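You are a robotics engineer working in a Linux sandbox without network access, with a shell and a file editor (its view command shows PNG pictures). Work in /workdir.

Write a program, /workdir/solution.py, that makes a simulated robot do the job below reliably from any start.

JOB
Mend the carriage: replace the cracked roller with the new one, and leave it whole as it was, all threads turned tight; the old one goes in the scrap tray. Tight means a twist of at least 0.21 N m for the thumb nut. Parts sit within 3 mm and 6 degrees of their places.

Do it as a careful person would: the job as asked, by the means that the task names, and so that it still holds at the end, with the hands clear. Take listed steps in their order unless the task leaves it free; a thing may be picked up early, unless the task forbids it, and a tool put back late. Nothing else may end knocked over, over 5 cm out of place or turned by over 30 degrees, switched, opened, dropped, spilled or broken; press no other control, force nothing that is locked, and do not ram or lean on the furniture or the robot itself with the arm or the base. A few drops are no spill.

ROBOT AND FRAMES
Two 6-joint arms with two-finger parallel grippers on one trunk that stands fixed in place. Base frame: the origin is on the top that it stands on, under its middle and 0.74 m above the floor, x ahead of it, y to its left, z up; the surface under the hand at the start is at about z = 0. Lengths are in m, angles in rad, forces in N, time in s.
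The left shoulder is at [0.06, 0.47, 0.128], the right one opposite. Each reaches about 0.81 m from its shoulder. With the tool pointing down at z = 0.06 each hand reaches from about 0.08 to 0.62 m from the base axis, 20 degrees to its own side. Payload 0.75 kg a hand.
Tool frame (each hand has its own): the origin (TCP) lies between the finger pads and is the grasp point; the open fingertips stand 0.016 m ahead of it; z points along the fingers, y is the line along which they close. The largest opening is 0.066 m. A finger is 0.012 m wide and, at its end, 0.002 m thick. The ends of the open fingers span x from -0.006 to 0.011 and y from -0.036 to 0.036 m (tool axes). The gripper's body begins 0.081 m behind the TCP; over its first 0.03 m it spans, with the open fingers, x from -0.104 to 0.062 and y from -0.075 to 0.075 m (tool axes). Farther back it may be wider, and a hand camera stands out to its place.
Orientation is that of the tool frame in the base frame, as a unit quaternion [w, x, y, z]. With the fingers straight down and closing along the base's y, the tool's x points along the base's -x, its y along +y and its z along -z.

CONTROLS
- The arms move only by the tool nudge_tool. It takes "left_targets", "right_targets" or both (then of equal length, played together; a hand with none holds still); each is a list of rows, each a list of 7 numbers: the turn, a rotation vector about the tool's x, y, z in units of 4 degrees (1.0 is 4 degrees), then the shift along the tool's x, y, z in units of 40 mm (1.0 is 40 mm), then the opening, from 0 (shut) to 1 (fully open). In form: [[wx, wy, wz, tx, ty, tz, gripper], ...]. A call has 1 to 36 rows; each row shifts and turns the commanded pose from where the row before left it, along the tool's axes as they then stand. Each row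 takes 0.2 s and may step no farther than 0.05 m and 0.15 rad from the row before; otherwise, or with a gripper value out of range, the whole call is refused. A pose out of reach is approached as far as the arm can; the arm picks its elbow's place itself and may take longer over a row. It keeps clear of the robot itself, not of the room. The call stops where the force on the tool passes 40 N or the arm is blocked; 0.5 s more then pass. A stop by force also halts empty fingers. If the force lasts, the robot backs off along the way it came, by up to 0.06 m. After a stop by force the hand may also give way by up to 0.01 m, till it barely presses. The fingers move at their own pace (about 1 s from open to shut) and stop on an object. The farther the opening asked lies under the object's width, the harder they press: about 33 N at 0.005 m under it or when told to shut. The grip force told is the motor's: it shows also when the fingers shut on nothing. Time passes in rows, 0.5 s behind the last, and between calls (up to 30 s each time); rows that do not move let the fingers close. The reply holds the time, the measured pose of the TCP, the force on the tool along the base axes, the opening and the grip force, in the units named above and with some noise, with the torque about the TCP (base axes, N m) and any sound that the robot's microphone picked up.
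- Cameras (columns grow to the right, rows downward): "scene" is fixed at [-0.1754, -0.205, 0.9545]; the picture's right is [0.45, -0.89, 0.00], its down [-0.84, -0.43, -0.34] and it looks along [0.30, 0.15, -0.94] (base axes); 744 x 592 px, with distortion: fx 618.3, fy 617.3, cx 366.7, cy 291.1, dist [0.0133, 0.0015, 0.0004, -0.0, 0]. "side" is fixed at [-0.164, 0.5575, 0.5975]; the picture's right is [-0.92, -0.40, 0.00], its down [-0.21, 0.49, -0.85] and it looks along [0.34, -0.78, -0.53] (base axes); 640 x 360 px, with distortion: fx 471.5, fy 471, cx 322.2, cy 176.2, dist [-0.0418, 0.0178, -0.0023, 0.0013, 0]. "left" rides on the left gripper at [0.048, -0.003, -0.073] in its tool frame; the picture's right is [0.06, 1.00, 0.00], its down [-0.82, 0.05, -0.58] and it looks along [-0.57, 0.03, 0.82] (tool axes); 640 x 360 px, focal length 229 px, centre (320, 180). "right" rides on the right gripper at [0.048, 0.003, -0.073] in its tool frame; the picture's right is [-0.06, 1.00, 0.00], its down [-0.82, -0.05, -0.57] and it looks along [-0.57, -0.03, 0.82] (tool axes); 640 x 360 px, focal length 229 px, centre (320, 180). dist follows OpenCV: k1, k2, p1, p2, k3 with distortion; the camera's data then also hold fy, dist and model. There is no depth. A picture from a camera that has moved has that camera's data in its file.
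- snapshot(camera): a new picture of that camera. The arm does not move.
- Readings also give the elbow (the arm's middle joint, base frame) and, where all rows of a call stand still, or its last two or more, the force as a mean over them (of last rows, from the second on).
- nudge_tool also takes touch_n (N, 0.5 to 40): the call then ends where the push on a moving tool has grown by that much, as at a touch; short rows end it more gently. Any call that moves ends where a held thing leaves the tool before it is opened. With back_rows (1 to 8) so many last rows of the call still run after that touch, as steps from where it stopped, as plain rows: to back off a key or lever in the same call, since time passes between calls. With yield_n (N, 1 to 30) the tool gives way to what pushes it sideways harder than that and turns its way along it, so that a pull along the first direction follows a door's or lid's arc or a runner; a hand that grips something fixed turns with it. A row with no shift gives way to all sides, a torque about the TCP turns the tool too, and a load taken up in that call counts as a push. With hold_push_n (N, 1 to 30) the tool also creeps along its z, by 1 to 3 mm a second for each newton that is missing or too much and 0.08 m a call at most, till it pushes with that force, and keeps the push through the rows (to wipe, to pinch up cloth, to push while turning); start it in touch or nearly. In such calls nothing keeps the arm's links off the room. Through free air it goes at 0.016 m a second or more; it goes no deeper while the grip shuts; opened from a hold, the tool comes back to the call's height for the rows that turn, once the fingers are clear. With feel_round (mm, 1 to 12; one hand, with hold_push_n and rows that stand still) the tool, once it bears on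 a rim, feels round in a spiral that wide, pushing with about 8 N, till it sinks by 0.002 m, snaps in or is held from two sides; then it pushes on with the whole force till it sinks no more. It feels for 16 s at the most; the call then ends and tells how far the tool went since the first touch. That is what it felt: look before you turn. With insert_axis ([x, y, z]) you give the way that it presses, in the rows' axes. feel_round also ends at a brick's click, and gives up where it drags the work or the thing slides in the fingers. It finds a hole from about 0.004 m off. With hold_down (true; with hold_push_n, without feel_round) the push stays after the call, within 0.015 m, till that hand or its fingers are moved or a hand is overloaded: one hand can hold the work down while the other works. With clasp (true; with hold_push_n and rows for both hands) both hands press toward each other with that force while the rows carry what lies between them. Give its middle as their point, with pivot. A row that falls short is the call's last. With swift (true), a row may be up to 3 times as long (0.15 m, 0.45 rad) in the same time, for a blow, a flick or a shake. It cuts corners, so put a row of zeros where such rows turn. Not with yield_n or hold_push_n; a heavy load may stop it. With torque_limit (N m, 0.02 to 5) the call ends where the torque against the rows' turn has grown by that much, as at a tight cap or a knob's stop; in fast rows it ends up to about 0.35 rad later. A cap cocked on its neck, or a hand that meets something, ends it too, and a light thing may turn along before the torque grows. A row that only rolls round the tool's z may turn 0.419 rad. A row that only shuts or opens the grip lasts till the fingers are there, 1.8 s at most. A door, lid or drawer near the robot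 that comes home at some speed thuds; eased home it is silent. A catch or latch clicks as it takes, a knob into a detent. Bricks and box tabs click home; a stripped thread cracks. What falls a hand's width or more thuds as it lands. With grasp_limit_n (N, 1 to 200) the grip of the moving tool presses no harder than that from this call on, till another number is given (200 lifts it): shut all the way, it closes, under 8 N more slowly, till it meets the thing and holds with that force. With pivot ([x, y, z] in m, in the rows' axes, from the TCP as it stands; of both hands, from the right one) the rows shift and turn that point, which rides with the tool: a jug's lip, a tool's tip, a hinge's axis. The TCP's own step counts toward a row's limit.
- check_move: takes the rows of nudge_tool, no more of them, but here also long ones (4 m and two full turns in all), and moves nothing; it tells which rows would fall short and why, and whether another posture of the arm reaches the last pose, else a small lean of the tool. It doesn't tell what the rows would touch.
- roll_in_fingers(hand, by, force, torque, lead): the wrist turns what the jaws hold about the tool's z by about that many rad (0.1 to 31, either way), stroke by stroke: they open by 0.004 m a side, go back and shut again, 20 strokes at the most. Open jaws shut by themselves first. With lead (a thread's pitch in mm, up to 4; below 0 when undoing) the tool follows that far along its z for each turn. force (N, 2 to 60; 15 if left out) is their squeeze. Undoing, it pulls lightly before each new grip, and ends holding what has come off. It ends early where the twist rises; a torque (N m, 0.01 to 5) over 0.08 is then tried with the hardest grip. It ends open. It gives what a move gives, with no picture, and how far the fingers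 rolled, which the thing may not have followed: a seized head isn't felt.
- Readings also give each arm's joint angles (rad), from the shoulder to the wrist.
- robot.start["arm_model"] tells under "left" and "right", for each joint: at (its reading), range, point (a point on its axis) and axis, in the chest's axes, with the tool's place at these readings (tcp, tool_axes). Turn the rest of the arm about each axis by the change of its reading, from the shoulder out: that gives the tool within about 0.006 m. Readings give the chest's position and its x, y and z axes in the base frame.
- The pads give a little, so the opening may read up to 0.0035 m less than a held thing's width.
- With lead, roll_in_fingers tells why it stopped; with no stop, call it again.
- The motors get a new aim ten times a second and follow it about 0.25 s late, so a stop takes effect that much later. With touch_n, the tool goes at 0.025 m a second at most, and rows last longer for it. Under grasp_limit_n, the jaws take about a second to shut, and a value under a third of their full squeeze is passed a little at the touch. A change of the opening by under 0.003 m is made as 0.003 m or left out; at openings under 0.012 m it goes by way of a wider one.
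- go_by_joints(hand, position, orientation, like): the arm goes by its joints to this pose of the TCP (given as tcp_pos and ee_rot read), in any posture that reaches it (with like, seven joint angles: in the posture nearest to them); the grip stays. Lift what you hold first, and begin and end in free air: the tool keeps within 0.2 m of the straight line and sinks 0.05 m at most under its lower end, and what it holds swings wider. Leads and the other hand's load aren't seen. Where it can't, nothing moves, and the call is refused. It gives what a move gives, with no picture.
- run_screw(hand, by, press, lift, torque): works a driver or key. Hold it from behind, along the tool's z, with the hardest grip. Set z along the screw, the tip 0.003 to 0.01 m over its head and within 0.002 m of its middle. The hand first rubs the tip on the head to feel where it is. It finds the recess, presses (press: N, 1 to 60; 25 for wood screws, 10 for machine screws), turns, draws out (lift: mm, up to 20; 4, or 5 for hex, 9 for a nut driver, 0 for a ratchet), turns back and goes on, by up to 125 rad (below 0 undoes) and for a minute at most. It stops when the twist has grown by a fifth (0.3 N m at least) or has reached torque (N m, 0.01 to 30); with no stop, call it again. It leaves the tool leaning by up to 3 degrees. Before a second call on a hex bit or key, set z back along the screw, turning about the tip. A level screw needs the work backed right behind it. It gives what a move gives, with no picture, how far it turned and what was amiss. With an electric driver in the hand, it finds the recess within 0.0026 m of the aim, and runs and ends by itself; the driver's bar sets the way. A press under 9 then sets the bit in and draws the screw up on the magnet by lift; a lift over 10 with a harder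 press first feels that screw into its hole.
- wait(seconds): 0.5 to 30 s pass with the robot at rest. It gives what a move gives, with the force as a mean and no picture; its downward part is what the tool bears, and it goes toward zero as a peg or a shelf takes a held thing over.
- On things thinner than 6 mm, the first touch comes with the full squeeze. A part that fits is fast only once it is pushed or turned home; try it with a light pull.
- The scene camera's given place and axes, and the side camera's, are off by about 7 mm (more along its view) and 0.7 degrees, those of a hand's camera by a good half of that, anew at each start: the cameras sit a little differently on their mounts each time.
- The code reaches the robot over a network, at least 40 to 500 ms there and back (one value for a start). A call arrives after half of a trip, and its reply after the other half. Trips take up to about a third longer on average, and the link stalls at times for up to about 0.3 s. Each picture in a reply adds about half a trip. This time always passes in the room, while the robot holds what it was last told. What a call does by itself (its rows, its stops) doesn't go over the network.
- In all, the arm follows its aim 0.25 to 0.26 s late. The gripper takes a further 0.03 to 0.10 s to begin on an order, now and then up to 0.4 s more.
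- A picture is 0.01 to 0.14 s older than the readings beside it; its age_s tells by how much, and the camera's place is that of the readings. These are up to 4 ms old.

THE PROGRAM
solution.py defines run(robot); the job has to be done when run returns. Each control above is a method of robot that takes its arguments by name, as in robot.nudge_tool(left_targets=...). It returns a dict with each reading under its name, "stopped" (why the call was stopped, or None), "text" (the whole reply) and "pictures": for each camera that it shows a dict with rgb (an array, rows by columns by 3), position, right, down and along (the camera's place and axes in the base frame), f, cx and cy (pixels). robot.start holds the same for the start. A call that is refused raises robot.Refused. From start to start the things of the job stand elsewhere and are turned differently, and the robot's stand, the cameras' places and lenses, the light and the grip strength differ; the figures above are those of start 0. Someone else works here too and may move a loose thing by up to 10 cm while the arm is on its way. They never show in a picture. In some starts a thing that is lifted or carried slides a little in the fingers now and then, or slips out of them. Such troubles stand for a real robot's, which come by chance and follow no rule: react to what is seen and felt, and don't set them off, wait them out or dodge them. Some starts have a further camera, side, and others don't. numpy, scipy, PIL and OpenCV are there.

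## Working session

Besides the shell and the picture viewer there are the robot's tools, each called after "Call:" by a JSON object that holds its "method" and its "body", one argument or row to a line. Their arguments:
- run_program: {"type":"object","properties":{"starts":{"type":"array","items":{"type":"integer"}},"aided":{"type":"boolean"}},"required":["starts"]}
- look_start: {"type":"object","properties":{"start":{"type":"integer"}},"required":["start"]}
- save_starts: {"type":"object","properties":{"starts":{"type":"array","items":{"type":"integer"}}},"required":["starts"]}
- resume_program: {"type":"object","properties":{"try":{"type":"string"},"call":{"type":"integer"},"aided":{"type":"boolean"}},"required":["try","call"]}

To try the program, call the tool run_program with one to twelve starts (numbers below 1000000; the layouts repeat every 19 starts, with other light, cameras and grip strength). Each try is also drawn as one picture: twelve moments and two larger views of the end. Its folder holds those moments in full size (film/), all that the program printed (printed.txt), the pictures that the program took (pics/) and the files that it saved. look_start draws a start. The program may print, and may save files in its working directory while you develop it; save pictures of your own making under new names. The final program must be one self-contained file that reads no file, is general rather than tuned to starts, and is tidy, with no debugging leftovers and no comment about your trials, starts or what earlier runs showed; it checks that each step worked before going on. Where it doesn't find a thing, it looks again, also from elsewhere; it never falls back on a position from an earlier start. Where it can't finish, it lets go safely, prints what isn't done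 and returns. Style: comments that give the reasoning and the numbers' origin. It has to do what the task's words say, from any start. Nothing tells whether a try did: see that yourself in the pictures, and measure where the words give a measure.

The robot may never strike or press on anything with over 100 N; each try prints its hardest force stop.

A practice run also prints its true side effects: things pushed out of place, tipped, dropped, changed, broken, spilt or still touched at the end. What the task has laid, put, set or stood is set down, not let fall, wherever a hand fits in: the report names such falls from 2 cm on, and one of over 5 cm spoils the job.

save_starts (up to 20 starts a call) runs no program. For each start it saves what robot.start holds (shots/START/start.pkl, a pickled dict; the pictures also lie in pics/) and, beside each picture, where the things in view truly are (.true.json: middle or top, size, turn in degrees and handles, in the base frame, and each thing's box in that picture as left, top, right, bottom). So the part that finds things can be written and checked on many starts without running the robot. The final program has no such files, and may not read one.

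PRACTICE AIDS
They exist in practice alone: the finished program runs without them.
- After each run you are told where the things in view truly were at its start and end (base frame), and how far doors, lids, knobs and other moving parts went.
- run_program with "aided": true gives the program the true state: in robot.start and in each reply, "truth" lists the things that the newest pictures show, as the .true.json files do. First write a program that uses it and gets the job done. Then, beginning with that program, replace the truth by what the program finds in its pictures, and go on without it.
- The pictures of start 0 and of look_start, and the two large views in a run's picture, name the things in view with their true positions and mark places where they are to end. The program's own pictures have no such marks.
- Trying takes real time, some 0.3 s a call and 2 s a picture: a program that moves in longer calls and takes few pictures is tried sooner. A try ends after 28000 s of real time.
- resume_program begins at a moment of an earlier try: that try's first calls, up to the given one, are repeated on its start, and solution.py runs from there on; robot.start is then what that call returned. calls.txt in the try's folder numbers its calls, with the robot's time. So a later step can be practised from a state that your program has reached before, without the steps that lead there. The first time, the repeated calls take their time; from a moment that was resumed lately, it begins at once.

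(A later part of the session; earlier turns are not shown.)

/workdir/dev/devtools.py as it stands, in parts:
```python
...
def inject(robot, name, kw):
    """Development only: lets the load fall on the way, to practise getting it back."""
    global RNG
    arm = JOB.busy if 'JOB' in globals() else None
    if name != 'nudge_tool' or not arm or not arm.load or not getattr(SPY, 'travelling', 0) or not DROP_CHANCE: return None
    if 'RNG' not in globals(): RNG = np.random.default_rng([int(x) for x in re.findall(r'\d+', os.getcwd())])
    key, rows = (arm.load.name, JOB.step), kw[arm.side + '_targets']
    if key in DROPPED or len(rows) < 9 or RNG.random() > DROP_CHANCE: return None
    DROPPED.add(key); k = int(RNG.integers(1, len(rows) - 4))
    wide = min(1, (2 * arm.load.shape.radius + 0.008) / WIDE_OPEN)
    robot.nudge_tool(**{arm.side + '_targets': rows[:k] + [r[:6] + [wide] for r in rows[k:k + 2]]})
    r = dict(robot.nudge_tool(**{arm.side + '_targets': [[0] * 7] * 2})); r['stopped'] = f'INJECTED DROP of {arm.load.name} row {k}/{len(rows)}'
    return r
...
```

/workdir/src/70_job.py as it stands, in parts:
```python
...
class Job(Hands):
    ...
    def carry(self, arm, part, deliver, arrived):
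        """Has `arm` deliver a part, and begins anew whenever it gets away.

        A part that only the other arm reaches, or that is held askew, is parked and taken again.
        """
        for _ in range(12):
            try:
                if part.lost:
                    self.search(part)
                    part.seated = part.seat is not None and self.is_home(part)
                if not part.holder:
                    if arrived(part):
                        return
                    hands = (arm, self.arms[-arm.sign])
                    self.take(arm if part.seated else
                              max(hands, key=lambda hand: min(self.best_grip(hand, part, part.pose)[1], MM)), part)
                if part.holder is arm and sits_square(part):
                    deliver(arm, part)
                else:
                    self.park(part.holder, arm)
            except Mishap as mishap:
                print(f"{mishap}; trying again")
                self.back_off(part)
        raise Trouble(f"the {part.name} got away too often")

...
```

Call:
{"method": "run_program", "body": {
  "starts": [1,2,3,6,8,9,10,11,13,14,17,18],
  "aided": true
}}

```text
start 1: the program ran to its end; ended at 1235 s after 595 calls; force stops 0; side effects: none; picture: runs/011_start1/film.png
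truly, at the start (base frame, m): roller middle [0.166, 0.1, 0.026], turned -90.0 degrees; roller middle [0.214, 0.1, 0.026], turned -90.0 degrees; roller middle [0.252, -0.097, 0.008], turned -123.0 degrees; roller middle [0.214, 0.02, 0.026], turned -90.0 degrees; cup deck middle [0.19, 0.06, 0.044], turned -90.0 degrees; rubber buffer middle [0.19, 0.13, 0.05], turned -90.0 degrees; rubber buffer middle [0.19, -0.01, 0.05], turned -90.0 degrees; thumb nut middle [0.19, 0.13, 0.065], turned -90.0 degrees; thumb nut middle [0.19, -0.01, 0.065], turned -90.0 degrees; cracked roller middle [0.166, 0.02, 0.026], turned -90.0 degrees; w scrap top [0.288, -0.245, 0.004], turned -67.0 degrees; leaflet middle [0.46, 0.122, 0.133], turned -74.0 degrees; scrap tray middle [0.288, -0.245, 0.013], turned -67.0 degrees; carriage chassis middle [0.19, 0.06, 0.035], turned -90.0 degrees
truly, at the end (base frame, m): roller middle [0.166, 0.1, 0.026], turned -87.0 degrees; roller middle [0.215, 0.1, 0.026], turned -89.0 degrees; roller middle [0.166, 0.02, 0.026], turned -123.0 degrees; roller middle [0.214, 0.02, 0.026], turned -89.0 degrees; cup deck middle [0.191, 0.061, 0.044], turned -90.0 degrees; rubber buffer middle [0.191, 0.13, 0.05], turned -88.0 degrees; rubber buffer middle [0.19, -0.009, 0.05], turned -77.0 degrees; thumb nut middle [0.19, 0.13, 0.065], turned 82.0 degrees; thumb nut middle [0.19, -0.01, 0.065], turned 135.0 degrees; cracked roller middle [0.294, -0.244, 0.012], turned -150.0 degrees; w scrap top [0.288, -0.245, 0.004], turned -67.0 degrees; scrap tray middle [0.288, -0.245, 0.013], turned -67.0 degrees; leaflet middle [0.46, 0.122, 0.133], turned -74.0 degrees; carriage chassis middle [0.19, 0.06, 0.035], turned -90.0 degrees
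solution.py:207: RuntimeWarning: invalid value encountered in divide
  direction = (end - start) / np.linalg.norm(end - start)
DONE call 591 sim 1234.8 real 2424 cpu 67

start 2: the program ran to its end; ended at 1055 s after 510 calls; force stops 0; side effects: none; picture: runs/011_start2/film.png
truly, at the start (base frame, m): roller middle [0.166, 0.1, 0.026], turned -90.0 degrees; roller middle [0.214, 0.1, 0.026], turned -90.0 degrees; roller middle [0.134, -0.087, 0.008], turned -109.0 degrees; roller middle [0.214, 0.02, 0.026], turned -90.0 degrees; cup deck middle [0.19, 0.06, 0.044], turned -90.0 degrees; rubber buffer middle [0.19, 0.13, 0.05], turned -90.0 degrees; rubber buffer middle [0.19, -0.01, 0.05], turned -90.0 degrees; thumb nut middle [0.19, 0.13, 0.065], turned -90.0 degrees; thumb nut middle [0.19, -0.01, 0.065], turned -90.0 degrees; cracked roller middle [0.166, 0.02, 0.026], turned -90.0 degrees; w scrap top [0.064, -0.232, 0.004], turned -61.0 degrees; leaflet middle [0.496, 0.018, 0.133], turned -98.0 degrees; carriage chassis middle [0.19, 0.06, 0.035], turned -90.0 degrees; scrap tray middle [0.064, -0.232, 0.013], turned -61.0 degrees
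truly, at the end (base frame, m): roller middle [0.166, 0.1, 0.026], turned -88.0 degrees; roller middle [0.215, 0.1, 0.026], turned -87.0 degrees; roller middle [0.166, 0.02, 0.026], turned -65.0 degrees; roller middle [0.214, 0.02, 0.026], turned -88.0 degrees; cup deck middle [0.191, 0.06, 0.044], turned -91.0 degrees; rubber buffer middle [0.19, 0.129, 0.05], turned -94.0 degrees; rubber buffer middle [0.19, -0.009, 0.05], turned -90.0 degrees; thumb nut middle [0.19, 0.13, 0.065], turned 90.0 degrees; thumb nut middle [0.19, -0.01, 0.065], turned 6.0 degrees; cracked roller middle [0.065, -0.226, 0.012], turned -135.0 degrees; w scrap top [0.064, -0.232, 0.004], turned -61.0 degrees; scrap tray middle [0.064, -0.232, 0.013], turned -61.0 degrees; carriage chassis middle [0.19, 0.06, 0.035], turned -90.0 degrees
solution.py:207: RuntimeWarning: invalid value encountered in divide
  direction = (end - start) / np.linalg.norm(end - start)
DONE call 506 sim 1054.8 real 2215 cpu 31

start 3: the program ran to its end; ended at 1353 s after 647 calls; force stops 0; side effects: none; picture: runs/011_start3/film.png
truly, at the start (base frame, m): roller middle [0.166, 0.1, 0.026], turned -90.0 degrees; roller middle [0.214, 0.1, 0.026], turned -90.0 degrees; roller middle [0.082, 0.03, 0.008], turned 119.0 degrees; roller middle [0.214, 0.02, 0.026], turned -90.0 degrees; cup deck middle [0.19, 0.06, 0.044], turned -90.0 degrees; rubber buffer middle [0.19, 0.13, 0.05], turned -90.0 degrees; rubber buffer middle [0.19, -0.01, 0.05], turned -90.0 degrees; thumb nut middle [0.19, 0.13, 0.065], turned -90.0 degrees; thumb nut middle [0.19, -0.01, 0.065], turned -90.0 degrees; cracked roller middle [0.166, 0.02, 0.026], turned -90.0 degrees; w scrap top [0.118, -0.182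, 0.004], turned 141.0 degrees; leaflet middle [0.435, 0.177, 0.133], turned -103.0 degrees; carriage chassis middle [0.19, 0.06, 0.035], turned -90.0 degrees; scrap tray middle [0.118, -0.182, 0.013], turned 141.0 degrees
truly, at the end (base frame, m): roller middle [0.167, 0.1, 0.026], turned -93.0 degrees; roller middle [0.215, 0.1, 0.026], turned -92.0 degrees; roller middle [0.166, 0.021, 0.026], turned -168.0 degrees; roller middle [0.214, 0.02, 0.026], turned -92.0 degrees; cup deck middle [0.19, 0.061, 0.044], turned -91.0 degrees; rubber buffer middle [0.191, 0.13, 0.05], turned 82.0 degrees; rubber buffer middle [0.189, -0.009, 0.05], turned -90.0 degrees; thumb nut middle [0.19, 0.13, 0.065], turned -125.0 degrees; thumb nut middle [0.19, -0.01, 0.065], turned 5.0 degrees; cracked roller middle [0.118, -0.185, 0.012], turned -141.0 degrees; w scrap top [0.117, -0.184, 0.004], turned 143.0 degrees; leaflet middle [0.435, 0.177, 0.133], turned -103.0 degrees; scrap tray middle [0.117, -0.184, 0.013], turned 143.0 degrees; green measure body middle [0.28, -0.725, 0.048], turned -102.0 degrees; short sight glass middle [0.155, -0.76, 0.018], turned 90.0 degrees; carriage chassis middle [0.19, 0.06, 0.035], turned -90.0 degrees
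solution.py:207: RuntimeWarning: invalid value encountered in divide
  direction = (end - start) / np.linalg.norm(end - start)
DONE call 641 sim 1353.3 real 2667 cpu 64

start 6: the program ran to its end; ended at 874 s after 412 calls; force stops 0; side effects: none; picture: runs/011_start6/film.png
truly, at the start (base frame, m): roller middle [0.166, 0.0, 0.026], turned -90.0 degrees; roller middle [0.214, 0.0, 0.026], turned -90.0 degrees; roller middle [0.217, -0.223, 0.008], turned 40.0 degrees; roller middle [0.214, -0.08, 0.026], turned -90.0 degrees; cup deck middle [0.19, -0.04, 0.044], turned -90.0 degrees; rubber buffer middle [0.19, 0.03, 0.05], turned -90.0 degrees; rubber buffer middle [0.19, -0.11, 0.05], turned -90.0 degrees; thumb nut middle [0.19, 0.03, 0.065], turned -90.0 degrees; thumb nut middle [0.19, -0.11, 0.065], turned -90.0 degrees; cracked roller middle [0.166, -0.08, 0.026], turned -90.0 degrees; w scrap top [0.041, -0.154, 0.004], turned -72.0 degrees
truly, at the end (base frame, m): roller middle [0.166, 0.0, 0.026], turned -91.0 degrees; roller middle [0.215, 0.0, 0.026], turned -90.0 degrees; roller middle [0.167, -0.08, 0.026], turned 40.0 degrees; roller middle [0.214, -0.08, 0.026], turned -90.0 degrees; cup deck middle [0.177, 0.183, 0.017], turned -164.0 degrees; rubber buffer middle [0.133, 0.103, 0.007], turned -68.0 degrees; rubber buffer middle [0.18, -0.286, 0.007], turned -91.0 degrees; thumb nut middle [0.176, 0.151, 0.01], turned 134.0 degrees; thumb nut middle [0.149, -0.229, 0.008], turned -129.0 degrees; cracked roller middle [0.044, -0.152, 0.012], turned 14.0 degrees; w scrap top [0.04, -0.155, 0.004], turned -71.0 degrees; scrap tray middle [0.04, -0.155, 0.013], turned -71.0 degrees; carriage chassis middle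 [0.19, -0.04, 0.035], turned -90.0 degrees; green measure body middle [0.28, -0.825, 0.048], turned -102.0 degrees
solution.py:207: RuntimeWarning: invalid value encountered in divide
  direction = (end - start) / np.linalg.norm(end - start)
FAILED Trouble('the deck got away too often') in putting the deck back call 407 sim 874.1 real 1597 cpu 85

start 8: the program ran to its end; ended at 973 s after 553 calls; force stops 0; side effects: none; picture: runs/011_start8/film.png
truly, at the start (base frame, m): roller middle [0.166, 0.1, 0.026], turned -90.0 degrees; roller middle [0.214, 0.1, 0.026], turned -90.0 degrees; roller middle [0.073, -0.182, 0.008], turned -26.0 degrees; roller middle [0.214, 0.02, 0.026], turned -90.0 degrees; cup deck middle [0.19, 0.06, 0.044], turned -90.0 degrees; rubber buffer middle [0.19, 0.13, 0.05], turned -90.0 degrees; rubber buffer middle [0.19, -0.01, 0.05], turned -90.0 degrees; thumb nut middle [0.19, 0.13, 0.065], turned -90.0 degrees; thumb nut middle [0.19, -0.01, 0.065], turned -90.0 degrees; cracked roller middle [0.166, 0.02, 0.026], turned -90.0 degrees; w scrap top [0.203, -0.267, 0.004], turned -82.0 degrees; leaflet middle [0.436, 0.155, 0.133], turned -83.0 degrees; carriage chassis middle [0.19, 0.06, 0.035], turned -90.0 degrees; scrap tray middle [0.203, -0.267, 0.013], turned -82.0 degrees
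truly, at the end (base frame, m): roller middle [0.166, 0.1, 0.026], turned -89.0 degrees; roller middle [0.214, 0.1, 0.026], turned -91.0 degrees; roller middle [0.166, 0.02, 0.026], turned 113.0 degrees; roller middle [0.214, 0.019, 0.026], turned -90.0 degrees; cup deck middle [0.19, 0.06, 0.044], turned -90.0 degrees; rubber buffer middle [0.19, 0.129, 0.05], turned -90.0 degrees; rubber buffer middle [0.19, -0.01, 0.05], turned -166.0 degrees; thumb nut middle [0.19, 0.13, 0.065], turned 75.0 degrees; thumb nut middle [0.19, -0.01, 0.065], turned 90.0 degrees; cracked roller middle [0.203, -0.27, 0.012], turned -165.0 degrees; w scrap top [0.203, -0.267, 0.004], turned -82.0 degrees; scrap tray middle [0.203, -0.267, 0.013], turned -82.0 degrees; green measure body middle [0.28, -0.725, 0.048], turned -102.0 degrees; leaflet middle [0.436, 0.155, 0.133], turned -83.0 degrees; short sight glass middle [0.155, -0.76, 0.018], turned 90.0 degrees; carriage chassis middle [0.19, 0.06, 0.035], turned -90.0 degrees
DONE call 549 sim 972.9 real 2048 cpu 34

start 9: the program ran to its end; ended at 1398 s after 779 calls; force stops 1, the hardest at 43 N; side effects: none; picture: runs/011_start9/film.png
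truly, at the start (base frame, m): roller middle [0.166, 0.05, 0.026], turned -90.0 degrees; roller middle [0.214, 0.05, 0.026], turned -90.0 degrees; roller middle [0.148, -0.187, 0.008], turned -180.0 degrees; roller middle [0.214, -0.03, 0.026], turned -90.0 degrees; cup deck middle [0.19, 0.01, 0.044], turned -90.0 degrees; rubber buffer middle [0.19, 0.08, 0.05], turned -90.0 degrees; rubber buffer middle [0.19, -0.06, 0.05], turned -90.0 degrees; thumb nut middle [0.19, 0.08, 0.065], turned -90.0 degrees; thumb nut middle [0.19, -0.06, 0.065], turned -90.0 degrees; cracked roller middle [0.166, -0.03, 0.026], turned -90.0 degrees; w scrap top [0.298, -0.365, 0.004], turned -82.0 degrees; scrap tray middle [0.298, -0.365, 0.013], turned -82.0 degrees; leaflet middle [0.451, 0.085, 0.133], turned -95.0 degrees
truly, at the end (base frame, m): roller middle [0.175, 0.05, 0.028], turned -89.0 degrees; roller middle [0.222, 0.05, 0.035], turned -90.0 degrees; roller middle [0.175, -0.031, 0.028], turned -179.0 degrees; roller middle [0.222, -0.03, 0.035], turned -90.0 degrees; cup deck middle [0.195, 0.009, 0.049], turned -90.0 degrees; rubber buffer middle [0.195, 0.079, 0.055], turned -90.0 degrees; rubber buffer middle [0.22, 0.311, 0.018], turned -119.0 degrees; thumb nut middle [0.17, 0.191, 0.008], turned -123.0 degrees; thumb nut middle [0.039, -0.02, 0.014], turned -49.0 degrees; cracked roller middle [0.299, -0.364, 0.012], turned -165.0 degrees; w scrap top [0.298, -0.365, 0.004], turned -82.0 degrees; scrap tray middle [0.298, -0.365, 0.013], turned -82.0 degrees; leaflet middle [0.451, 0.085, 0.133], turned -95.0 degrees; green measure body middle [0.28, -0.775, 0.048], turned -102.0 degrees
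solution.py:207: RuntimeWarning: invalid value encountered in divide
  direction = (end - start) / np.linalg.norm(end - start)
FAILED Trouble('the right thumb nut got away too often') in screwing on the right thumb nut call 775 sim 1398.1 real 3193 cpu 82

start 10: the program ran to its end; ended at 1024 s after 583 calls; force stops 0; side effects: none; picture: runs/011_start10/film.png
truly, at the start (base frame, m): roller middle [0.166, 0.1, 0.026], turned -90.0 degrees; roller middle [0.214, 0.1, 0.026], turned -90.0 degrees; roller middle [0.272, -0.041, 0.008], turned -139.0 degrees; roller middle [0.214, 0.02, 0.026], turned -90.0 degrees; cup deck middle [0.19, 0.06, 0.044], turned -90.0 degrees; rubber buffer middle [0.19, 0.13, 0.05], turned -90.0 degrees; rubber buffer middle [0.19, -0.01, 0.05], turned -90.0 degrees; thumb nut middle [0.19, 0.13, 0.065], turned -90.0 degrees; thumb nut middle [0.19, -0.01, 0.065], turned -90.0 degrees; cracked roller middle [0.166, 0.02, 0.026], turned -90.0 degrees; w scrap top [0.293, -0.305, 0.004], turned -126.0 degrees; leaflet middle [0.444, 0.186, 0.133], turned -93.0 degrees; carriage chassis middle [0.19, 0.06, 0.035], turned -90.0 degrees; scrap tray middle [0.293, -0.305, 0.013], turned -126.0 degrees
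truly, at the end (base frame, m): roller middle [0.167, 0.1, 0.026], turned -92.0 degrees; roller middle [0.215, 0.1, 0.026], turned -92.0 degrees; roller middle [0.166, 0.02, 0.026], turned 130.0 degrees; roller middle [0.214, 0.02, 0.026], turned -90.0 degrees; cup deck middle [0.19, 0.061, 0.044], turned -90.0 degrees; rubber buffer middle [0.191, 0.131, 0.05], turned -87.0 degrees; rubber buffer middle [0.189, -0.009, 0.05], turned -76.0 degrees; thumb nut middle [0.19, 0.13, 0.065], turned 50.0 degrees; thumb nut middle [0.19, -0.01, 0.065], turned 87.0 degrees; cracked roller middle [0.298, -0.313, 0.012], turned -45.0 degrees; w scrap top [0.293, -0.305, 0.004], turned -126.0 degrees; scrap tray middle [0.293, -0.305, 0.013], turned -126.0 degrees; leaflet middle [0.444, 0.186, 0.133], turned -93.0 degrees; green measure body middle [0.28, -0.725, 0.048], turned -102.0 degrees; carriage chassis middle [0.19, 0.06, 0.035], turned -90.0 degrees; red measure body middle [0.28, -0.815, 0.042], turned -82.0 degrees
DONE call 581 sim 1024.3 real 2184 cpu 29

start 11: the program ran to its end; ended at 920 s after 521 calls; force stops 0; side effects: none; picture: runs/011_start11/film.png
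truly, at the start (base frame, m): roller middle [0.166, 0.05, 0.026], turned -90.0 degrees; roller middle [0.214, 0.05, 0.026], turned -90.0 degrees; roller middle [0.277, -0.093, 0.008], turned 71.0 degrees; roller middle [0.214, -0.03, 0.026], turned -90.0 degrees; cup deck middle [0.19, 0.01, 0.044], turned -90.0 degrees; rubber buffer middle [0.19, 0.08, 0.05], turned -90.0 degrees; rubber buffer middle [0.19, -0.06, 0.05], turned -90.0 degrees; thumb nut middle [0.19, 0.08, 0.065], turned -90.0 degrees; thumb nut middle [0.19, -0.06, 0.065], turned -90.0 degrees; cracked roller middle [0.166, -0.03, 0.026], turned -90.0 degrees; w scrap top [0.099, -0.299, 0.004], turned -122.0 degrees; carriage chassis middle [0.19, 0.01, 0.035], turned -90.0 degrees; leaflet middle [0.474, -0.108, 0.133], turned -80.0 degrees; scrap tray middle [0.099, -0.299, 0.013], turned -122.0 degrees
truly, at the end (base frame, m): roller middle [0.166, 0.05, 0.026], turned -92.0 degrees; roller middle [0.214, 0.049, 0.026], turned -91.0 degrees; roller middle [0.166, -0.031, 0.026], turned 24.0 degrees; roller middle [0.214, -0.031, 0.026], turned -91.0 degrees; cup deck middle [0.19, 0.009, 0.044], turned -91.0 degrees; rubber buffer middle [0.191, 0.079, 0.05], turned -77.0 degrees; rubber buffer middle [0.19, -0.06, 0.05], turned 91.0 degrees; thumb nut middle [0.19, 0.08, 0.065], turned 166.0 degrees; thumb nut middle [0.19, -0.06, 0.065], turned 101.0 degrees; cracked roller middle [0.099, -0.293, 0.012], turned -1.0 degrees; w scrap top [0.099, -0.299, 0.004], turned -122.0 degrees; scrap tray middle [0.099, -0.299, 0.013], turned -122.0 degrees; green measure body middle [0.28, -0.775, 0.048], turned -102.0 degrees; leaflet middle [0.474, -0.108, 0.133], turned -80.0 degrees; short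 sight glass middle [0.155, -0.81, 0.018], turned 90.0 degrees
DONE call 518 sim 919.7 real 1947 cpu 29

start 13: the program ran to its end; ended at 603 s after 307 calls; force stops 1, the hardest at 49 N; side effects: none; picture: runs/011_start13/film.png
truly, at the start (base frame, m): roller middle [0.166, 0.1, 0.026], turned -90.0 degrees; roller middle [0.214, 0.1, 0.026], turned -90.0 degrees; roller middle [0.315, 0.182, 0.008], turned -26.0 degrees; roller middle [0.214, 0.02, 0.026], turned -90.0 degrees; cup deck middle [0.19, 0.06, 0.044], turned -90.0 degrees; rubber buffer middle [0.19, 0.13, 0.05], turned -90.0 degrees; rubber buffer middle [0.19, -0.01, 0.05], turned -90.0 degrees; thumb nut middle [0.19, 0.13, 0.065], turned -90.0 degrees; thumb nut middle [0.19, -0.01, 0.065], turned -90.0 degrees; cracked roller middle [0.166, 0.02, 0.026], turned -90.0 degrees; w scrap top [0.224, -0.179, 0.004], turned 0.0 degrees; leaflet middle [0.516, 0.062, 0.133], turned -88.0 degrees; carriage chassis middle [0.19, 0.06, 0.035], turned -90.0 degrees; scrap tray middle [0.224, -0.179, 0.013], turned 0.0 degrees
truly, at the end (base frame, m): roller middle [0.166, 0.1, 0.026], turned -90.0 degrees; roller middle [0.214, 0.099, 0.026], turned -91.0 degrees; roller middle [0.315, 0.182, 0.008], turned -26.0 degrees; roller middle [0.214, 0.02, 0.026], turned -90.0 degrees; cup deck middle [0.19, 0.059, 0.044], turned -90.0 degrees; rubber buffer middle [0.19, 0.129, 0.05], turned -86.0 degrees; rubber buffer middle [0.11, -0.167, 0.007], turned -120.0 degrees; thumb nut middle [0.16, 0.236, 0.008], turned 15.0 degrees; thumb nut middle [0.124, -0.106, 0.008], turned 171.0 degrees; cracked roller middle [0.166, 0.02, 0.026], turned -89.0 degrees; w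 scrap top [0.224, -0.179, 0.004], turned 0.0 degrees; scrap tray middle [0.224, -0.179, 0.013], turned 0.0 degrees; carriage chassis middle [0.19, 0.06, 0.035], turned -90.0 degrees
FAILED Trouble('the left buffer got away too often') in taking off the left thumb nut and buffer call 307 sim 602.4 real 1140 cpu 18

start 14: the program ran to its end; ended at 431 s after 172 calls; force stops 1, the hardest at 42 N; side effects: none; picture: runs/011_start14/film.png
truly, at the start (base frame, m): roller middle [0.166, 0.0, 0.026], turned -90.0 degrees; roller middle [0.214, 0.0, 0.026], turned -90.0 degrees; roller middle [0.3, -0.067, 0.008], turned -153.0 degrees; roller middle [0.214, -0.08, 0.026], turned -90.0 degrees; cup deck middle [0.19, -0.04, 0.044], turned -90.0 degrees; rubber buffer middle [0.19, 0.03, 0.05], turned -90.0 degrees; rubber buffer middle [0.19, -0.11, 0.05], turned -90.0 degrees; thumb nut middle [0.19, 0.03, 0.065], turned -90.0 degrees; thumb nut middle [0.19, -0.11, 0.065], turned -90.0 degrees; cracked roller middle [0.166, -0.08, 0.026], turned -90.0 degrees; w scrap top [0.129, -0.244, 0.004], turned 74.0 degrees; carriage chassis middle [0.19, -0.04, 0.035], turned -90.0 degrees; leaflet middle [0.501, -0.107, 0.133], turned -95.0 degrees; scrap tray middle [0.129, -0.244, 0.013], turned 74.0 degrees
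truly, at the end (base frame, m): roller middle [0.166, 0.0, 0.026], turned -90.0 degrees; roller middle [0.214, 0.0, 0.026], turned -90.0 degrees; roller middle [0.3, -0.067, 0.008], turned -153.0 degrees; roller middle [0.214, -0.08, 0.026], turned -90.0 degrees; cup deck middle [0.19, -0.04, 0.044], turned -90.0 degrees; rubber buffer middle [0.19, 0.03, 0.05], turned -90.0 degrees; rubber buffer middle [0.19, -0.11, 0.05], turned -90.0 degrees; thumb nut middle [0.19, 0.03, 0.065], turned -90.0 degrees; thumb nut middle [0.136, -0.199, 0.018], turned -138.0 degrees; cracked roller middle [0.166, -0.08, 0.026], turned -90.0 degrees; w scrap top [0.141, -0.249, 0.004], turned 73.0 degrees; scrap tray middle [0.141, -0.249, 0.013], turned 73.0 degrees; leaflet middle [0.501, -0.107, 0.133], turned -95.0 degrees; carriage chassis middle [0.19, -0.04, 0.035], turned -90.0 degrees
FAILED Trouble('the right thumb nut got away too often') in taking off the right thumb nut and buffer call 171 sim 431.4 real 701 cpu 61

start 17: the program ran to its end; ended at 920 s after 551 calls; force stops 0; side effects: none; picture: runs/011_start17/film.png
truly, at the start (base frame, m): roller middle [0.116, 0.0, 0.026], turned -90.0 degrees; roller middle [0.164, 0.0, 0.026], turned -90.0 degrees; roller middle [0.112, -0.251, 0.008], turned -39.0 degrees; roller middle [0.164, -0.08, 0.026], turned -90.0 degrees; cup deck middle [0.14, -0.04, 0.044], turned -90.0 degrees; rubber buffer middle [0.14, 0.03, 0.05], turned -90.0 degrees; rubber buffer middle [0.14, -0.11, 0.05], turned -90.0 degrees; thumb nut middle [0.14, 0.03, 0.065], turned -90.0 degrees; thumb nut middle [0.14, -0.11, 0.065], turned -90.0 degrees; cracked roller middle [0.116, -0.08, 0.026], turned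 -90.0 degrees; w scrap top [0.243, -0.29, 0.004], turned -113.0 degrees; scrap tray middle [0.243, -0.29, 0.013], turned -113.0 degrees; leaflet middle [0.417, 0.077, 0.133], turned -85.0 degrees
truly, at the end (base frame, m): roller middle [0.117, 0.0, 0.026], turned -91.0 degrees; roller middle [0.165, 0.0, 0.026], turned -91.0 degrees; roller middle [0.116, -0.08, 0.026], turned 16.0 degrees; roller middle [0.164, -0.08, 0.026], turned -90.0 degrees; cup deck middle [0.141, -0.04, 0.044], turned -91.0 degrees; rubber buffer middle [0.141, 0.031, 0.05], turned -78.0 degrees; rubber buffer middle [0.14, -0.109, 0.05], turned -90.0 degrees; thumb nut middle [0.14, 0.03, 0.065], turned 67.0 degrees; thumb nut middle [0.14, -0.11, 0.065], turned 38.0 degrees; cracked roller middle [0.244, -0.29, 0.012], turned -29.0 degrees; w scrap top [0.243, -0.29, 0.004], turned -113.0 degrees; scrap tray middle [0.243, -0.29, 0.013], turned -113.0 degrees; leaflet middle [0.417, 0.077, 0.133], turned -85.0 degrees; green measure body middle [0.23, -0.825, 0.048], turned -102.0 degrees; carriage chassis middle [0.14, -0.04, 0.035], turned -90.0 degrees
DONE call 549 sim 920.1 real 2003 cpu 31

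start 18: the program ran to its end; ended at 1019 s after 610 calls; force stops 0; side effects: none; picture: runs/011_start18/film.png
truly, at the start (base frame, m): roller middle [0.166, 0.1, 0.026], turned -90.0 degrees; roller middle [0.214, 0.1, 0.026], turned -90.0 degrees; roller middle [0.081, -0.168, 0.008], turned -70.0 degrees; roller middle [0.214, 0.02, 0.026], turned -90.0 degrees; cup deck middle [0.19, 0.06, 0.044], turned -90.0 degrees; rubber buffer middle [0.19, 0.13, 0.05], turned -90.0 degrees; rubber buffer middle [0.19, -0.01, 0.05], turned -90.0 degrees; thumb nut middle [0.19, 0.13, 0.065], turned -90.0 degrees; thumb nut middle [0.19, -0.01, 0.065], turned -90.0 degrees; cracked roller middle [0.166, 0.02, 0.026], turned -90.0 degrees; w scrap top [0.215, -0.254, 0.004], turned -94.0 degrees; leaflet middle [0.43, 0.164, 0.133], turned -70.0 degrees; carriage chassis middle [0.19, 0.06, 0.035], turned -90.0 degrees; scrap tray middle [0.215, -0.254, 0.013], turned -94.0 degrees
truly, at the end (base frame, m): roller middle [0.166, 0.1, 0.026], turned -92.0 degrees; roller middle [0.214, 0.1, 0.026], turned -91.0 degrees; roller middle [0.166, 0.02, 0.026], turned -90.0 degrees; roller middle [0.214, 0.019, 0.026], turned -91.0 degrees; cup deck middle [0.189, 0.06, 0.044], turned -90.0 degrees; rubber buffer middle [0.19, 0.129, 0.05], turned -88.0 degrees; rubber buffer middle [0.19, -0.01, 0.05], turned -90.0 degrees; thumb nut middle [0.19, 0.13, 0.065], turned 81.0 degrees; thumb nut middle [0.19, -0.01, 0.065], turned 83.0 degrees; cracked roller middle [0.215, -0.255, 0.012], turned -26.0 degrees; w scrap top [0.215, -0.254, 0.004], turned -94.0 degrees; scrap tray middle [0.215, -0.254, 0.013], turned -94.0 degrees; leaflet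 middle [0.43, 0.164, 0.133], turned -70.0 degrees; short sight glass middle [0.155, -0.76, 0.018], turned 90.0 degrees; carriage chassis middle [0.19, 0.06, 0.035], turned -90.0 degrees; red measure body middle [0.28, -0.815, 0.042], turned -82.0 degrees
DONE call 608 sim 1018.8 real 2288 cpu 30
```

```bash
cd /workdir; for s in 1 2 3 6 8 9 10 11 13 14 17 18; do echo == $s; grep -a "trying again\|INJECTED\|arrived\|bare" runs/011_start$s/log.txt | sed 's/ {.*//; s/nudge_tool//; s/; trying again//' | cut -c1-110 | uniq -c | head -12; done
```

```text
== 1
      1 [4 21s]     arrived left off [-4.1 -2.6 -5.5]
      1 [9 38s]     arrived right off [ -0.5   2.1 -10. ]
      1 [75 180s]    ! 
      1 the right thumb nut slipped out of the fingers
      1 [82 197s]     arrived right off [-9.8  4.6 -2.4]
      1 [216 486s]     arrived left off [ 6.1  1.7 -4.4]
      1 [230 509s]     bare False
      1 [232 512s]     bare False
      1 [234 515s]     bare False
      1 [236 521s]     bare False
      1 [244 548s]     arrived right off [-8.6  2.2 -3. ]
      1 the deck slipped out of the fingers
== 2
      1 [9 39s]     arrived right off [ 2.7  1.  -7.6]
      1 [172 399s]    ! 
      1 the left buffer slipped out of the fingers
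      1 [184 430s]    ! 
      1 the deck slipped out of the fingers
      1 [235 539s]    ! 
      1 the deck slipped out of the fingers
      1 [419 886s]    ! 
      1 the left thumb nut slipped out of the fingers
== 3
      1 [4 22s]     arrived left off [ 1.4  1.2 -7.1]
      1 [9 38s]     arrived right off [-3.9  1.4 -8.2]
      1 [156 361s]    ! 
      1 the left thumb nut slipped out of the fingers
      1 the fingers did not get hold of the left thumb nut
      1 [180 415s]    ! 
      1 the left buffer slipped out of the fingers
      1 [192 443s]    ! 
      1 the deck slipped out of the fingers
      1 [211 501s]     arrived right off [-8.3 -1.1 -0.3]
      1 [221 520s]    ! 
      1 the cracked roller slipped out of the fingers
== 6
      1 [4 22s]     arrived left off [ 2.   0.5 -9.5]
      1 [9 38s]     arrived right off [ 3.9 -2.6 -9.5]
      1 [80 187s]    ! 
      1 the right thumb nut slipped out of the fingers
      1 [122 273s]     arrived left off [ 2.5  0.5 -9.6]
      1 [199 428s]    ! 
      1 the left buffer slipped out of the fingers
      1 [212 456s]    ! 
      1 the deck slipped out of the fingers
      1 [235 511s]     arrived right off [-3.4  4.5 -4.2]
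      1 [244 527s]    ! 
      1 the cracked roller slipped out of the fingers
== 8
      1 [191 381s]    ! 
      1 the deck slipped out of the fingers
      1 [223 445s]    ! 
      1 the new roller slipped out of the fingers
      1 [319 590s]    ! 
      1 the right buffer slipped out of the fingers
      1 [458 806s]    ! 
      1 the left thumb nut slipped out of the fingers
      1 [549 973s]     arrived left off [-9.8  2.5 -0.9]
== 9
      1 [8 34s]     arrived left off [-0.3 -3.1  6.7]
      1 [9 38s]     arrived right off [ -0.5  -2.4 -15.6]
      1 [98 224s]     arrived left off [ 3.7  1.5 -9.6]
      1 [162 354s]    ! 
      1 the left thumb nut slipped out of the fingers
      1 [237 513s]    ! 
      1 the deck slipped out of the fingers
      1 [257 563s]     arrived right off [ -1.3  -2.2 -12.8]
      1 [284 612s]    ! 
      1 the new roller slipped out of the fingers
      1 [330 680s]     arrived right off [-8.2  2.2 -3.5]
      1 [340 702s]     arrived left off [-1.2  0.9 -6.9]
== 10
      1 [9 37s]     arrived right off [-3.1  0.7 -6.9]
      1 [172 354s]    ! 
      1 the left thumb nut slipped out of the fingers
      1 [220 434s]     bare False
      1 [221 438s]    ! 
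      1 the deck slipped out of the fingers
      1 [226 453s]     arrived left off [-4.1 -5.4 -6.2]
      1 [227 458s]     arrived right off [-10.1   0.1  -7.1]
      1 [287 554s]     arrived left off [ 4.9 -4.   3.3]
      1 [346 645s]     arrived right off [-5.6  3.  -3.9]
      1 [495 872s]     arrived right off [ 8.4 -1.3 -0.6]
      1 [581 1024s]     arrived left off [-9.2  3.2  2.5]
== 11
      1 [4 21s]     arrived left off [-5.6 -3.9 -5.1]
      1 [9 37s]     arrived right off [  1.9  -3.  -10.2]
      1 [90 188s]    ! 
      1 the right buffer slipped out of the fingers
      1 [109 226s]     arrived left off [-5.3 -5.1 -3.4]
      1 [210 410s]     arrived left off [-6.6  2.3 -4.7]
      1 [211 415s]     arrived right off [-13.8   3.8  -3.5]
      1 [221 431s]    ! 
      1 the cracked roller slipped out of the fingers
      1 [244 469s]     arrived right off [-4.9 -0.4 -8.5]
      1 [270 511s]     arrived left off [ 0.4 -9.2  1. ]
      1 [282 531s]     arrived left off [ 5.4  4.3 -5.5]
== 13
      1 [9 39s]     arrived right off [-5.4  2.7 -4.8]
     12 the fingers did not get hold of the left buffer
== 14
      1 [4 22s]     arrived left off [-8.5 -3.7 -3.8]
      1 [9 37s]     arrived right off [ 1.4  0.1 -8.3]
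      1 [79 170s]     bare False
      1 [80 175s]    ! 
      1 the right thumb nut slipped out of the fingers
      1 the right thumb nut is not where it was
      1 the right hand found no grip on the right thumb nut
      1 the right arm was stopped: stopped in row 4 (right hand): the force on the tool changed by as much as was aske
      1 the right thumb nut is not where it was
      1 [117 279s]     arrived left off [-16.2   0.  -13.7]
      1 [119 283s]     arrived left off [17.1  0.1 17.7]
      1 the right thumb nut is not where it was
== 17
      1 [4 19s]     arrived left off [ 4.3  2.2 -8.8]
      1 [8 30s]     arrived left off [-5.  -2.4  5.5]
      1 [9 34s]     arrived right off [ 3.6 -1.5 -8.7]
      1 [88 177s]    ! 
      1 the right buffer slipped out of the fingers
      1 [94 192s]     arrived left off [  5.1   1.3 -16.7]
      1 [190 347s]     arrived left off [-3.7  0.7 -7.9]
      1 [233 420s]    ! 
      1 the new roller slipped out of the fingers
      1 [326 575s]     arrived left off [-5.3  1.5 -4.8]
      1 [342 595s]     arrived left off [-1.5 -3.8  5.8]
      1 [454 779s]     arrived left off [-1.3  4.4 -5.6]
== 18
      1 [9 36s]     arrived right off [-3.6  2.  -9. ]
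      1 [182 371s]     arrived left off [ 4.9  2.3 -5.1]
      1 [190 385s]     bare False
      1 [211 422s]    ! 
      1 the cracked roller slipped out of the fingers
      1 [282 527s]     arrived left off [-0.2 -7.3  0.4]
      1 [319 580s]    ! 
      1 the left buffer slipped out of the fingers
      1 [372 651s]     arrived right off [-9.3  3.7  5.3]
```

```bash
cd /workdir; L() { awk -v a=$2 -v b=$3 '{ if (match($0,/^\[[0-9]+ /)) n=substr($0,2,RLENGTH-2)+0; if (n>=a && n<=b) print }' runs/$1/log.txt | sed 's/  */ /g; s/ {.stopped.*//' | cut -c1-${4:-210}; }; declare -f L > dev/L.sh; grep -a -n "did not get\|force on" runs/011_start13/log.txt | head -3 | cut -c1-200; L 011_start13 155 205 | head -60
```

```text
132:[160 369s]    ! nudge_tool {} -> stopped in row 2 (left hand): the force on the tool passed its limit at 49 N (the readings are from after the stop); the commanded pose is now the measured one {}
140:the fingers did not get hold of the left buffer; trying again
150:the fingers did not get hold of the left buffer; trying again
[155 358s] look left [ 0. 65.4 90.8] tilt [ 0.1 -0.4] yaw -90.5 | ok 109 0.87 innov 0.11 [ 0.3 0.2 -0.3] chassis [ 0.1 -0.9] -0.19
[155 358s] held left thumb nut [ 0. 68.6 76.8] tilt [0.2 0.4] yaw -0.2 hand [ 3. -0. 13.9] [-0.8 -0. ] SLID shares [0.91] true [ 0. 69. 77.] tilt 0 yaw 102.0
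[155 358s] SET_DOWN left [-27. 177.2 0. ] tilt [0. 0.] yaw -0.0 -1.5708
[157 363s] look left [-25.7 171.1 48.1] tilt [-0.2 -0.5] yaw -90.4 | ok 134 0.81 innov 0.07 [1.2 2.3 0.7] chassis [-0.4 -0.4] -0.12
[157 363s] held left thumb nut [-25.7 174.4 34.4] tilt [-0.1 0.1] yaw -0.2 hand [ 3.2 -0. 13.7] [-0.6 -0.1] shares [0.82] true [-25. 175. 35.] tilt 0 yaw 102.0
[159 368s] move [-27.6 176.1 19.6] tilt [ 0.2 -0.9] yaw -89.5 off [-0.6 2.3 6.9] F [-3.6 13.8 37.1]
[160 369s] ! nudge_tool {} -> stopped in row 2 (left hand): the force on the tool passed its limit at 49 N (the readings are from after the stop); the commanded pose is now the measured one {}
[161 371s] PUT_ASIDE left left buffer
[161 371s] TAKE left left buffer
[163 374s] look left [ 1.6 67.3 83.3] tilt [ 0.1 -0.7] yaw -90.0 | ok 185 0.92 innov 0.06 [ 0.5 0.3 -0.4] chassis [-0.1 -0.8] -0.26
[163 374s] on post left buffer [ 0.2 68.9 42.4] tilt [-0.1 0.3] yaw -0.3 n 36 0.77 true [ 0. 69. 43.] tilt 0 yaw 4.0
[166 379s] settle True in 2 off [ 0.4 0.7 -0. ] tilt [-0.3 0.3]
[168 383s] settle True in 1 off [0.1 0.5 0.3] tilt [ 0.3 -0.5]
[169 385s] grip 47.7 33.3 N [ 0.7 70.2 61.5] tilt [ 0.1 -0.7] yaw -90.6 F [-0.3 -1.3 0.5]
the fingers did not get hold of the left buffer; trying again
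[172 390s] SEARCH left buffer
[174 392s] look left [ 0.7 65.4 124.3] tilt [-0.2 -0.1] yaw -90.0 | ok 251 0.91 innov 0.08 [0.3 0.3 0.1] chassis [-0. -0.7] -0.24
[174 392s] locate left buffer True [ 0.5 68.7 42.2] tilt [0.1 0.4] yaw -0.2 T 0 shares [0.89 0.89 0.89 0.93] true [ 1. 69. 43.] tilt 0 yaw 3.0
[174 392s] TAKE left left buffer
[176 394s] look left [ 0.2 67. 91.9] tilt [-0. 0.2] yaw -90.1 | ok 196 0.92 innov 0.04 [ 0.3 0.1 -0.2] chassis [-0. -0.8] -0.29
[176 394s] on post left buffer [ 0.6 68.9 42.4] tilt [0.1 0.1] yaw -0.3 n 35 0.78 true [ 1. 69. 43.] tilt 0 yaw 3.0
[178 398s] settle True in 1 off [-0.4 -0.2 -0.5] tilt [0.1 0.1]
[181 403s] settle True in 2 off [-0.8 -0.5 -1.1] tilt [ 0. -0.1]
[182 405s] grip 47.7 33.1 N [-0.3 68.6 60.2] tilt [-0. -0.] yaw -90.4 F [ 0.7 -1.5 -0.2]
the fingers did not get hold of the left buffer; trying again
[185 409s] SEARCH left buffer
[187 412s] look left [ 0.3 66.8 124.9] tilt [-0.2 0.1] yaw -90.2 | ok 253 0.92 innov 0.03 [0.3 0.2 0.2] chassis [ 0. -0.7] -0.29
[187 412s] locate left buffer True [ 0. 68.8 42.1] tilt [-0. 0.3] yaw -0.3 T 0 shares [0.9 0.9 0.9 0.9] true [ 0. 69. 43.] tilt 0 yaw 4.0
[187 412s] TAKE left left buffer
[189 414s] look left [ 1.6 66.7 90.7] tilt [ 0.1 -0.1] yaw -90.0 | ok 204 0.92 innov 0.03 [ 0.1 0.2 -0.2] chassis [-0. -0.9] -0.29
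[189 414s] on post left buffer [-0. 68.9 42.5] tilt [-0.1 0.3] yaw -0.3 n 35 0.78 true [ 0. 69. 43.] tilt 0 yaw 4.0
[191 418s] settle True in 1 off [ 0.2 -1.1 -0. ] tilt [-0.1 -0.1]
[192 420s] settle True in 0 off [-0.7 0.7 1. ] tilt [-0.1 0.1]
[193 422s] grip 47.7 32.9 N [-0.7 70.6 62.4] tilt [ 0.1 -0.1] yaw -90.0 F [ 0. 1.8 -0.4]
the fingers did not get hold of the left buffer; trying again
[196 427s] SEARCH left buffer
[198 429s] look left [ 0.9 66.3 124.4] tilt [-0.1 0.1] yaw -90.2 | ok 246 0.90 innov 0.04 [0.3 0.3 0.1] chassis [ 0. -0.8] -0.29
[198 429s] locate left buffer True [-0.4 69.2 41.8] tilt [-0.1 0.4] yaw -0.3 T 0 shares [0.84 0.86 0.84 0.84] true [-1. 70. 43.] tilt 0 yaw 4.0
[198 429s] TAKE left left buffer
[200 432s] look left [ 0.3 67.6 89.8] tilt [ 0.1 -0.2] yaw -90.2 | ok 190 0.90 innov 0.02 [ 0.1 0. -0.3] chassis [ 0. -0.8] -0.30
[200 432s] on post left buffer [-0.5 69.1 42. ] tilt [-0.1 0.4] yaw -0.3 n 40 0.85 true [-1. 70. 43.] tilt 0 yaw 4.0
[202 435s] settle True in 1 off [ 0.3 0.4 -2. ] tilt [0.6 0. ]
[203 437s] settle True in 0 off [0.5 0. 0.9] tilt [-0.1 -0.1]
[204 439s] grip 47.7 33.2 N [ 0.9 69.1 61.8] tilt [-0.2 -0. ] yaw -90.2 F [ 1.6 -0.2 -0.8]
the fingers did not get hold of the left buffer; trying again
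```

```bash
cd /workdir; . dev/L.sh; L 011_start13 0 12 | head -20; L 011_start13 140 155 | head -40; grep -a -h "mount" runs/011_start*/log.txt | cut -c1-80 | paste - - - - 
```

```text
[0 0s] mount left True [ 6.4 -4.2 -7.8]
[1 4s] mount right True [-5.2 -4.1 0.7]
[3 9s] spot scrap tray [ 37. -239. 0.] tilt [ 0. -0.] yaw -90.0 1.18 true [ 34. -239. 0.] tilt 0 yaw 90.0
[3 9s] spot new roller [125. 121. 0.] tilt [0. 0.] yaw -0.0 1.35 true [125. 122. 0.] tilt 0 yaw 64.0
[3 9s] leaflet False [228. 0. 0.] tilt [0. 0.] yaw 3.0 mast [-201. -43. 0.] tilt [0. 0.] yaw -0.0
[3 9s] CALIBRATE left
[5 22s] mount left True [ 6.4 -4.3 -7.7]
[5 22s] look left [ 10.4 26.4 165.5] tilt [-3.6 -0.3] yaw -92.0 | ok 236 0.92 innov 3.04 [-18.1 12. -4. ] chassis [ 0.1 -0.1] 0.07
[7 29s] look left [-21.1 48.6 135.5] tilt [-0. -0.3] yaw -0.5 | ok 212 0.88 innov 0.20 [ 3.6 -3.6 -0.6] chassis [0.1 0.2] 0.05
[7 29s] CALIBRATE right
[9 39s] arrived right off [-5.4 2.7 -4.8]
[10 39s] mount right True [-5.2 -4. 0.7]
[10 39s] look right [ 6.1 -68.4 164.4] tilt [0.2 0.9] yaw 92.5 | ok 283 0.90 innov 2.75 [ 21.6 -11. 1.5] chassis [-0. 0.3] 0.01
[12 45s] look right [-18.7 -46.7 140.1] tilt [-0. 0.1] yaw -0.0 | ok 223 0.92 innov 0.32 [ 0.6 0.6 -0. ] chassis [0. 0.1] 0.03
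[12 45s] UNSCREW right right thumb nut
[141 332s] settle True in 1 off [0.7 0.2 0.7] tilt [-0.4 0.5]
[142 334s] grip 25.5 32.9 N [ 0.7 70.1 78.3] tilt [-0.4 0.4] yaw 132.5 F [-0.2 -0.5 -0.2]
[143 337s] roll 4.80 [-2.7 69.8 78.2] tilt [0. 0.5] yaw 46.9 F [-1.9 -0.1 -0.2] T -0.05 true [ 1. 70. 63.] tilt 0 yaw 102.0
[146 345s] look left [ 2.4 68.2 107.6] tilt [-0.3 -0.6] yaw -89.5 | ok 187 0.93 innov 0.21 [1.3 1.2 0.1] chassis [ 0.1 -0.8] -0.17
[146 345s] on post left thumb nut [ 0.5 69.3 62.3] tilt [-0.1 0.3] yaw -0.2 n 70 0.90 true [ 1. 70. 63.] tilt 0 yaw 102.0
[146 345s] PUT_ASIDE left left thumb nut
[146 345s] TAKE left left thumb nut
[148 348s] look left [ -0.3 68.4 107.9] tilt [ 0.3 -0.2] yaw -90.6 | ok 187 0.91 innov 0.03 [0.3 0.2 0.1] chassis [ 0.1 -0.9] -0.22
[148 348s] on post left thumb nut [ 0.6 69.3 62.3] tilt [-0.2 0.4] yaw -0.2 n 70 0.90 true [ 1. 70. 63.] tilt 0 yaw 102.0
[150 351s] settle True in 1 off [ 0.2 1.1 -1. ] tilt [ 0.5 -0.1]
[152 355s] settle True in 1 off [-0.6 0. -0.4] tilt [0.1 0. ]
[153 356s] grip 26.5 33.2 N [-0.1 69.6 81.9] tilt [ 0.1 -0.3] yaw -90.5 F [ 0.4 -1.1 -1.1]
[155 358s] look left [ 0. 65.4 90.8] tilt [ 0.1 -0.4] yaw -90.5 | ok 109 0.87 innov 0.11 [ 0.3 0.2 -0.3] chassis [ 0.1 -0.9] -0.19
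[155 358s] held left thumb nut [ 0. 68.6 76.8] tilt [0.2 0.4] yaw -0.2 hand [ 3. -0. 13.9] [-0.8 -0. ] SLID shares [0.91] true [ 0. 69. 77.] tilt 0 yaw 102.0
[155 358s] SET_DOWN left [-27. 177.2 0. ] tilt [0. 0.] yaw -0.0 -1.5708
[0 0s]   mount left True [-1.6  1.   4.5]	[1 5s]   mount right True [ 3.2  0.9 -5.3]	[5 21s]   mount left True [-1.6  1.   4.4]	[10 38s]   mount right True [ 3.2  1.  -5.3]
[499 1062s]    ! nudge_tool {'torque_limit': 0.18} -> stopped in row 11 (right h	[576 1209s]    ! nudge_tool {'torque_limit': 0.18} -> stopped in row 12 (left ha	[0 0s]   mount left True [ 3.7  3.2 -4.8]	[1 5s]   mount right True [-0.3 -3.1  4.6]
[5 21s]   mount left True [ 3.7  3.2 -4.8]	[10 37s]   mount right True [-0.3 -3.1  4.6]	[475 842s]    ! nudge_tool {'torque_limit': 0.18} -> stopped in row 11 (right ha	[559 992s]    ! nudge_tool {'torque_limit': 0.18} -> stopped in row 11 (left han
[0 0s]   mount left True [-2.1  1.   4.9]	[1 5s]   mount right True [-1.7  0.4  2.5]	[5 21s]   mount left True [-2.1  1.   4.9]	[10 37s]   mount right True [-1.6  0.4  2.5]
[412 737s]    ! nudge_tool {'torque_limit': 0.18} -> stopped in row 10 (right ha	[505 897s]    ! nudge_tool {'torque_limit': 0.18} -> stopped in row 12 (left han	[0 0s]   mount left True [ 6.4 -4.2 -7.8]	[1 4s]   mount right True [-5.2 -4.1  0.7]
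[5 22s]   mount left True [ 6.4 -4.3 -7.7]	[10 39s]   mount right True [-5.2 -4.   0.7]	[0 0s]   mount left True [-6.3 -0.8  0.9]	[1 5s]   mount right True [-0.6 -2.8 -5. ]
[5 22s]   mount left True [-6.3 -0.8  0.9]	[10 37s]   mount right True [-0.6 -2.8 -5. ]	[0 0s]   mount left True [-7.6  2.   7.2]	[1 4s]   mount right True [ 1.  -2.2 -2.6]
[5 19s]   mount left True [-7.6  2.   7.2]	[10 34s]   mount right True [ 1.  -2.2 -2.6]	[429 737s]    ! nudge_tool {'torque_limit': 0.18} -> stopped in row 13 (right ha	[536 901s]    ! nudge_tool {'torque_limit': 0.18} -> stopped in row 8 (left hand
[0 0s]   mount left True [-5.1 -0.8 10. ]	[1 5s]   mount right True [-5.5  4.4  6.2]	[5 21s]   mount left True [-5.1 -0.8 10. ]	[10 36s]   mount right True [-5.6  4.4  6.3]
[458 796s]    ! nudge_tool {'torque_limit': 0.18} -> stopped in row 11 (right ha	[597 998s]    ! nudge_tool {'torque_limit': 0.18} -> stopped in row 13 (left han	[0 0s]   mount left True [-2.9  2.6  0.9]	[1 5s]   mount right True [ 2.1 -5.  -4.5]
[5 22s]   mount left True [-2.9  2.6  0.9]	[10 39s]   mount right True [ 2.1 -5.  -4.5]	[398 844s]    ! nudge_tool {'torque_limit': 0.18} -> stopped in row 11 (right ha	[487 1023s]    ! nudge_tool {'torque_limit': 0.18} -> stopped in row 11 (left ha
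[0 0s]   mount left True [ 1.3  0.5 -2.6]	[1 4s]   mount right True [-0.3  2.2  0.6]	[5 22s]   mount left True [ 1.2  0.5 -2.6]	[10 38s]   mount right True [-0.3  2.2  0.6]
[422 915s]    ! nudge_tool {'torque_limit': 0.18} -> stopped in row 11 (right ha	[622 1322s]    ! nudge_tool {'torque_limit': 0.18} -> stopped in row 12 (left ha	[0 0s]   mount left True [ 0.4  0.5 -2.4]	[1 4s]   mount right True [-0.1  1.3  2.6]
[5 22s]   mount left True [ 0.4  0.5 -2.4]	[10 38s]   mount right True [-0.1  1.3  2.6]	[0 0s]   mount left True [ 4.4 -1.9 -3.9]	[1 5s]   mount right True [0.5 1.4 3.3]
[5 21s]   mount left True [ 4.4 -1.9 -3.9]	[10 36s]   mount right True [0.5 1.4 3.3]	[434 765s]    ! nudge_tool {'torque_limit': 0.18} -> stopped in row 11 (right ha	[534 949s]    ! nudge_tool {'torque_limit': 0.18} -> stopped in row 11 (left han
[0 0s]   mount left True [ 0.7  2.6 -2.2]	[1 4s]   mount right True [-1.5 -3.   5. ]	[5 22s]   mount left True [ 0.6  2.6 -2.2]	[10 38s]   mount right True [-1.5 -3.   5. ]
```

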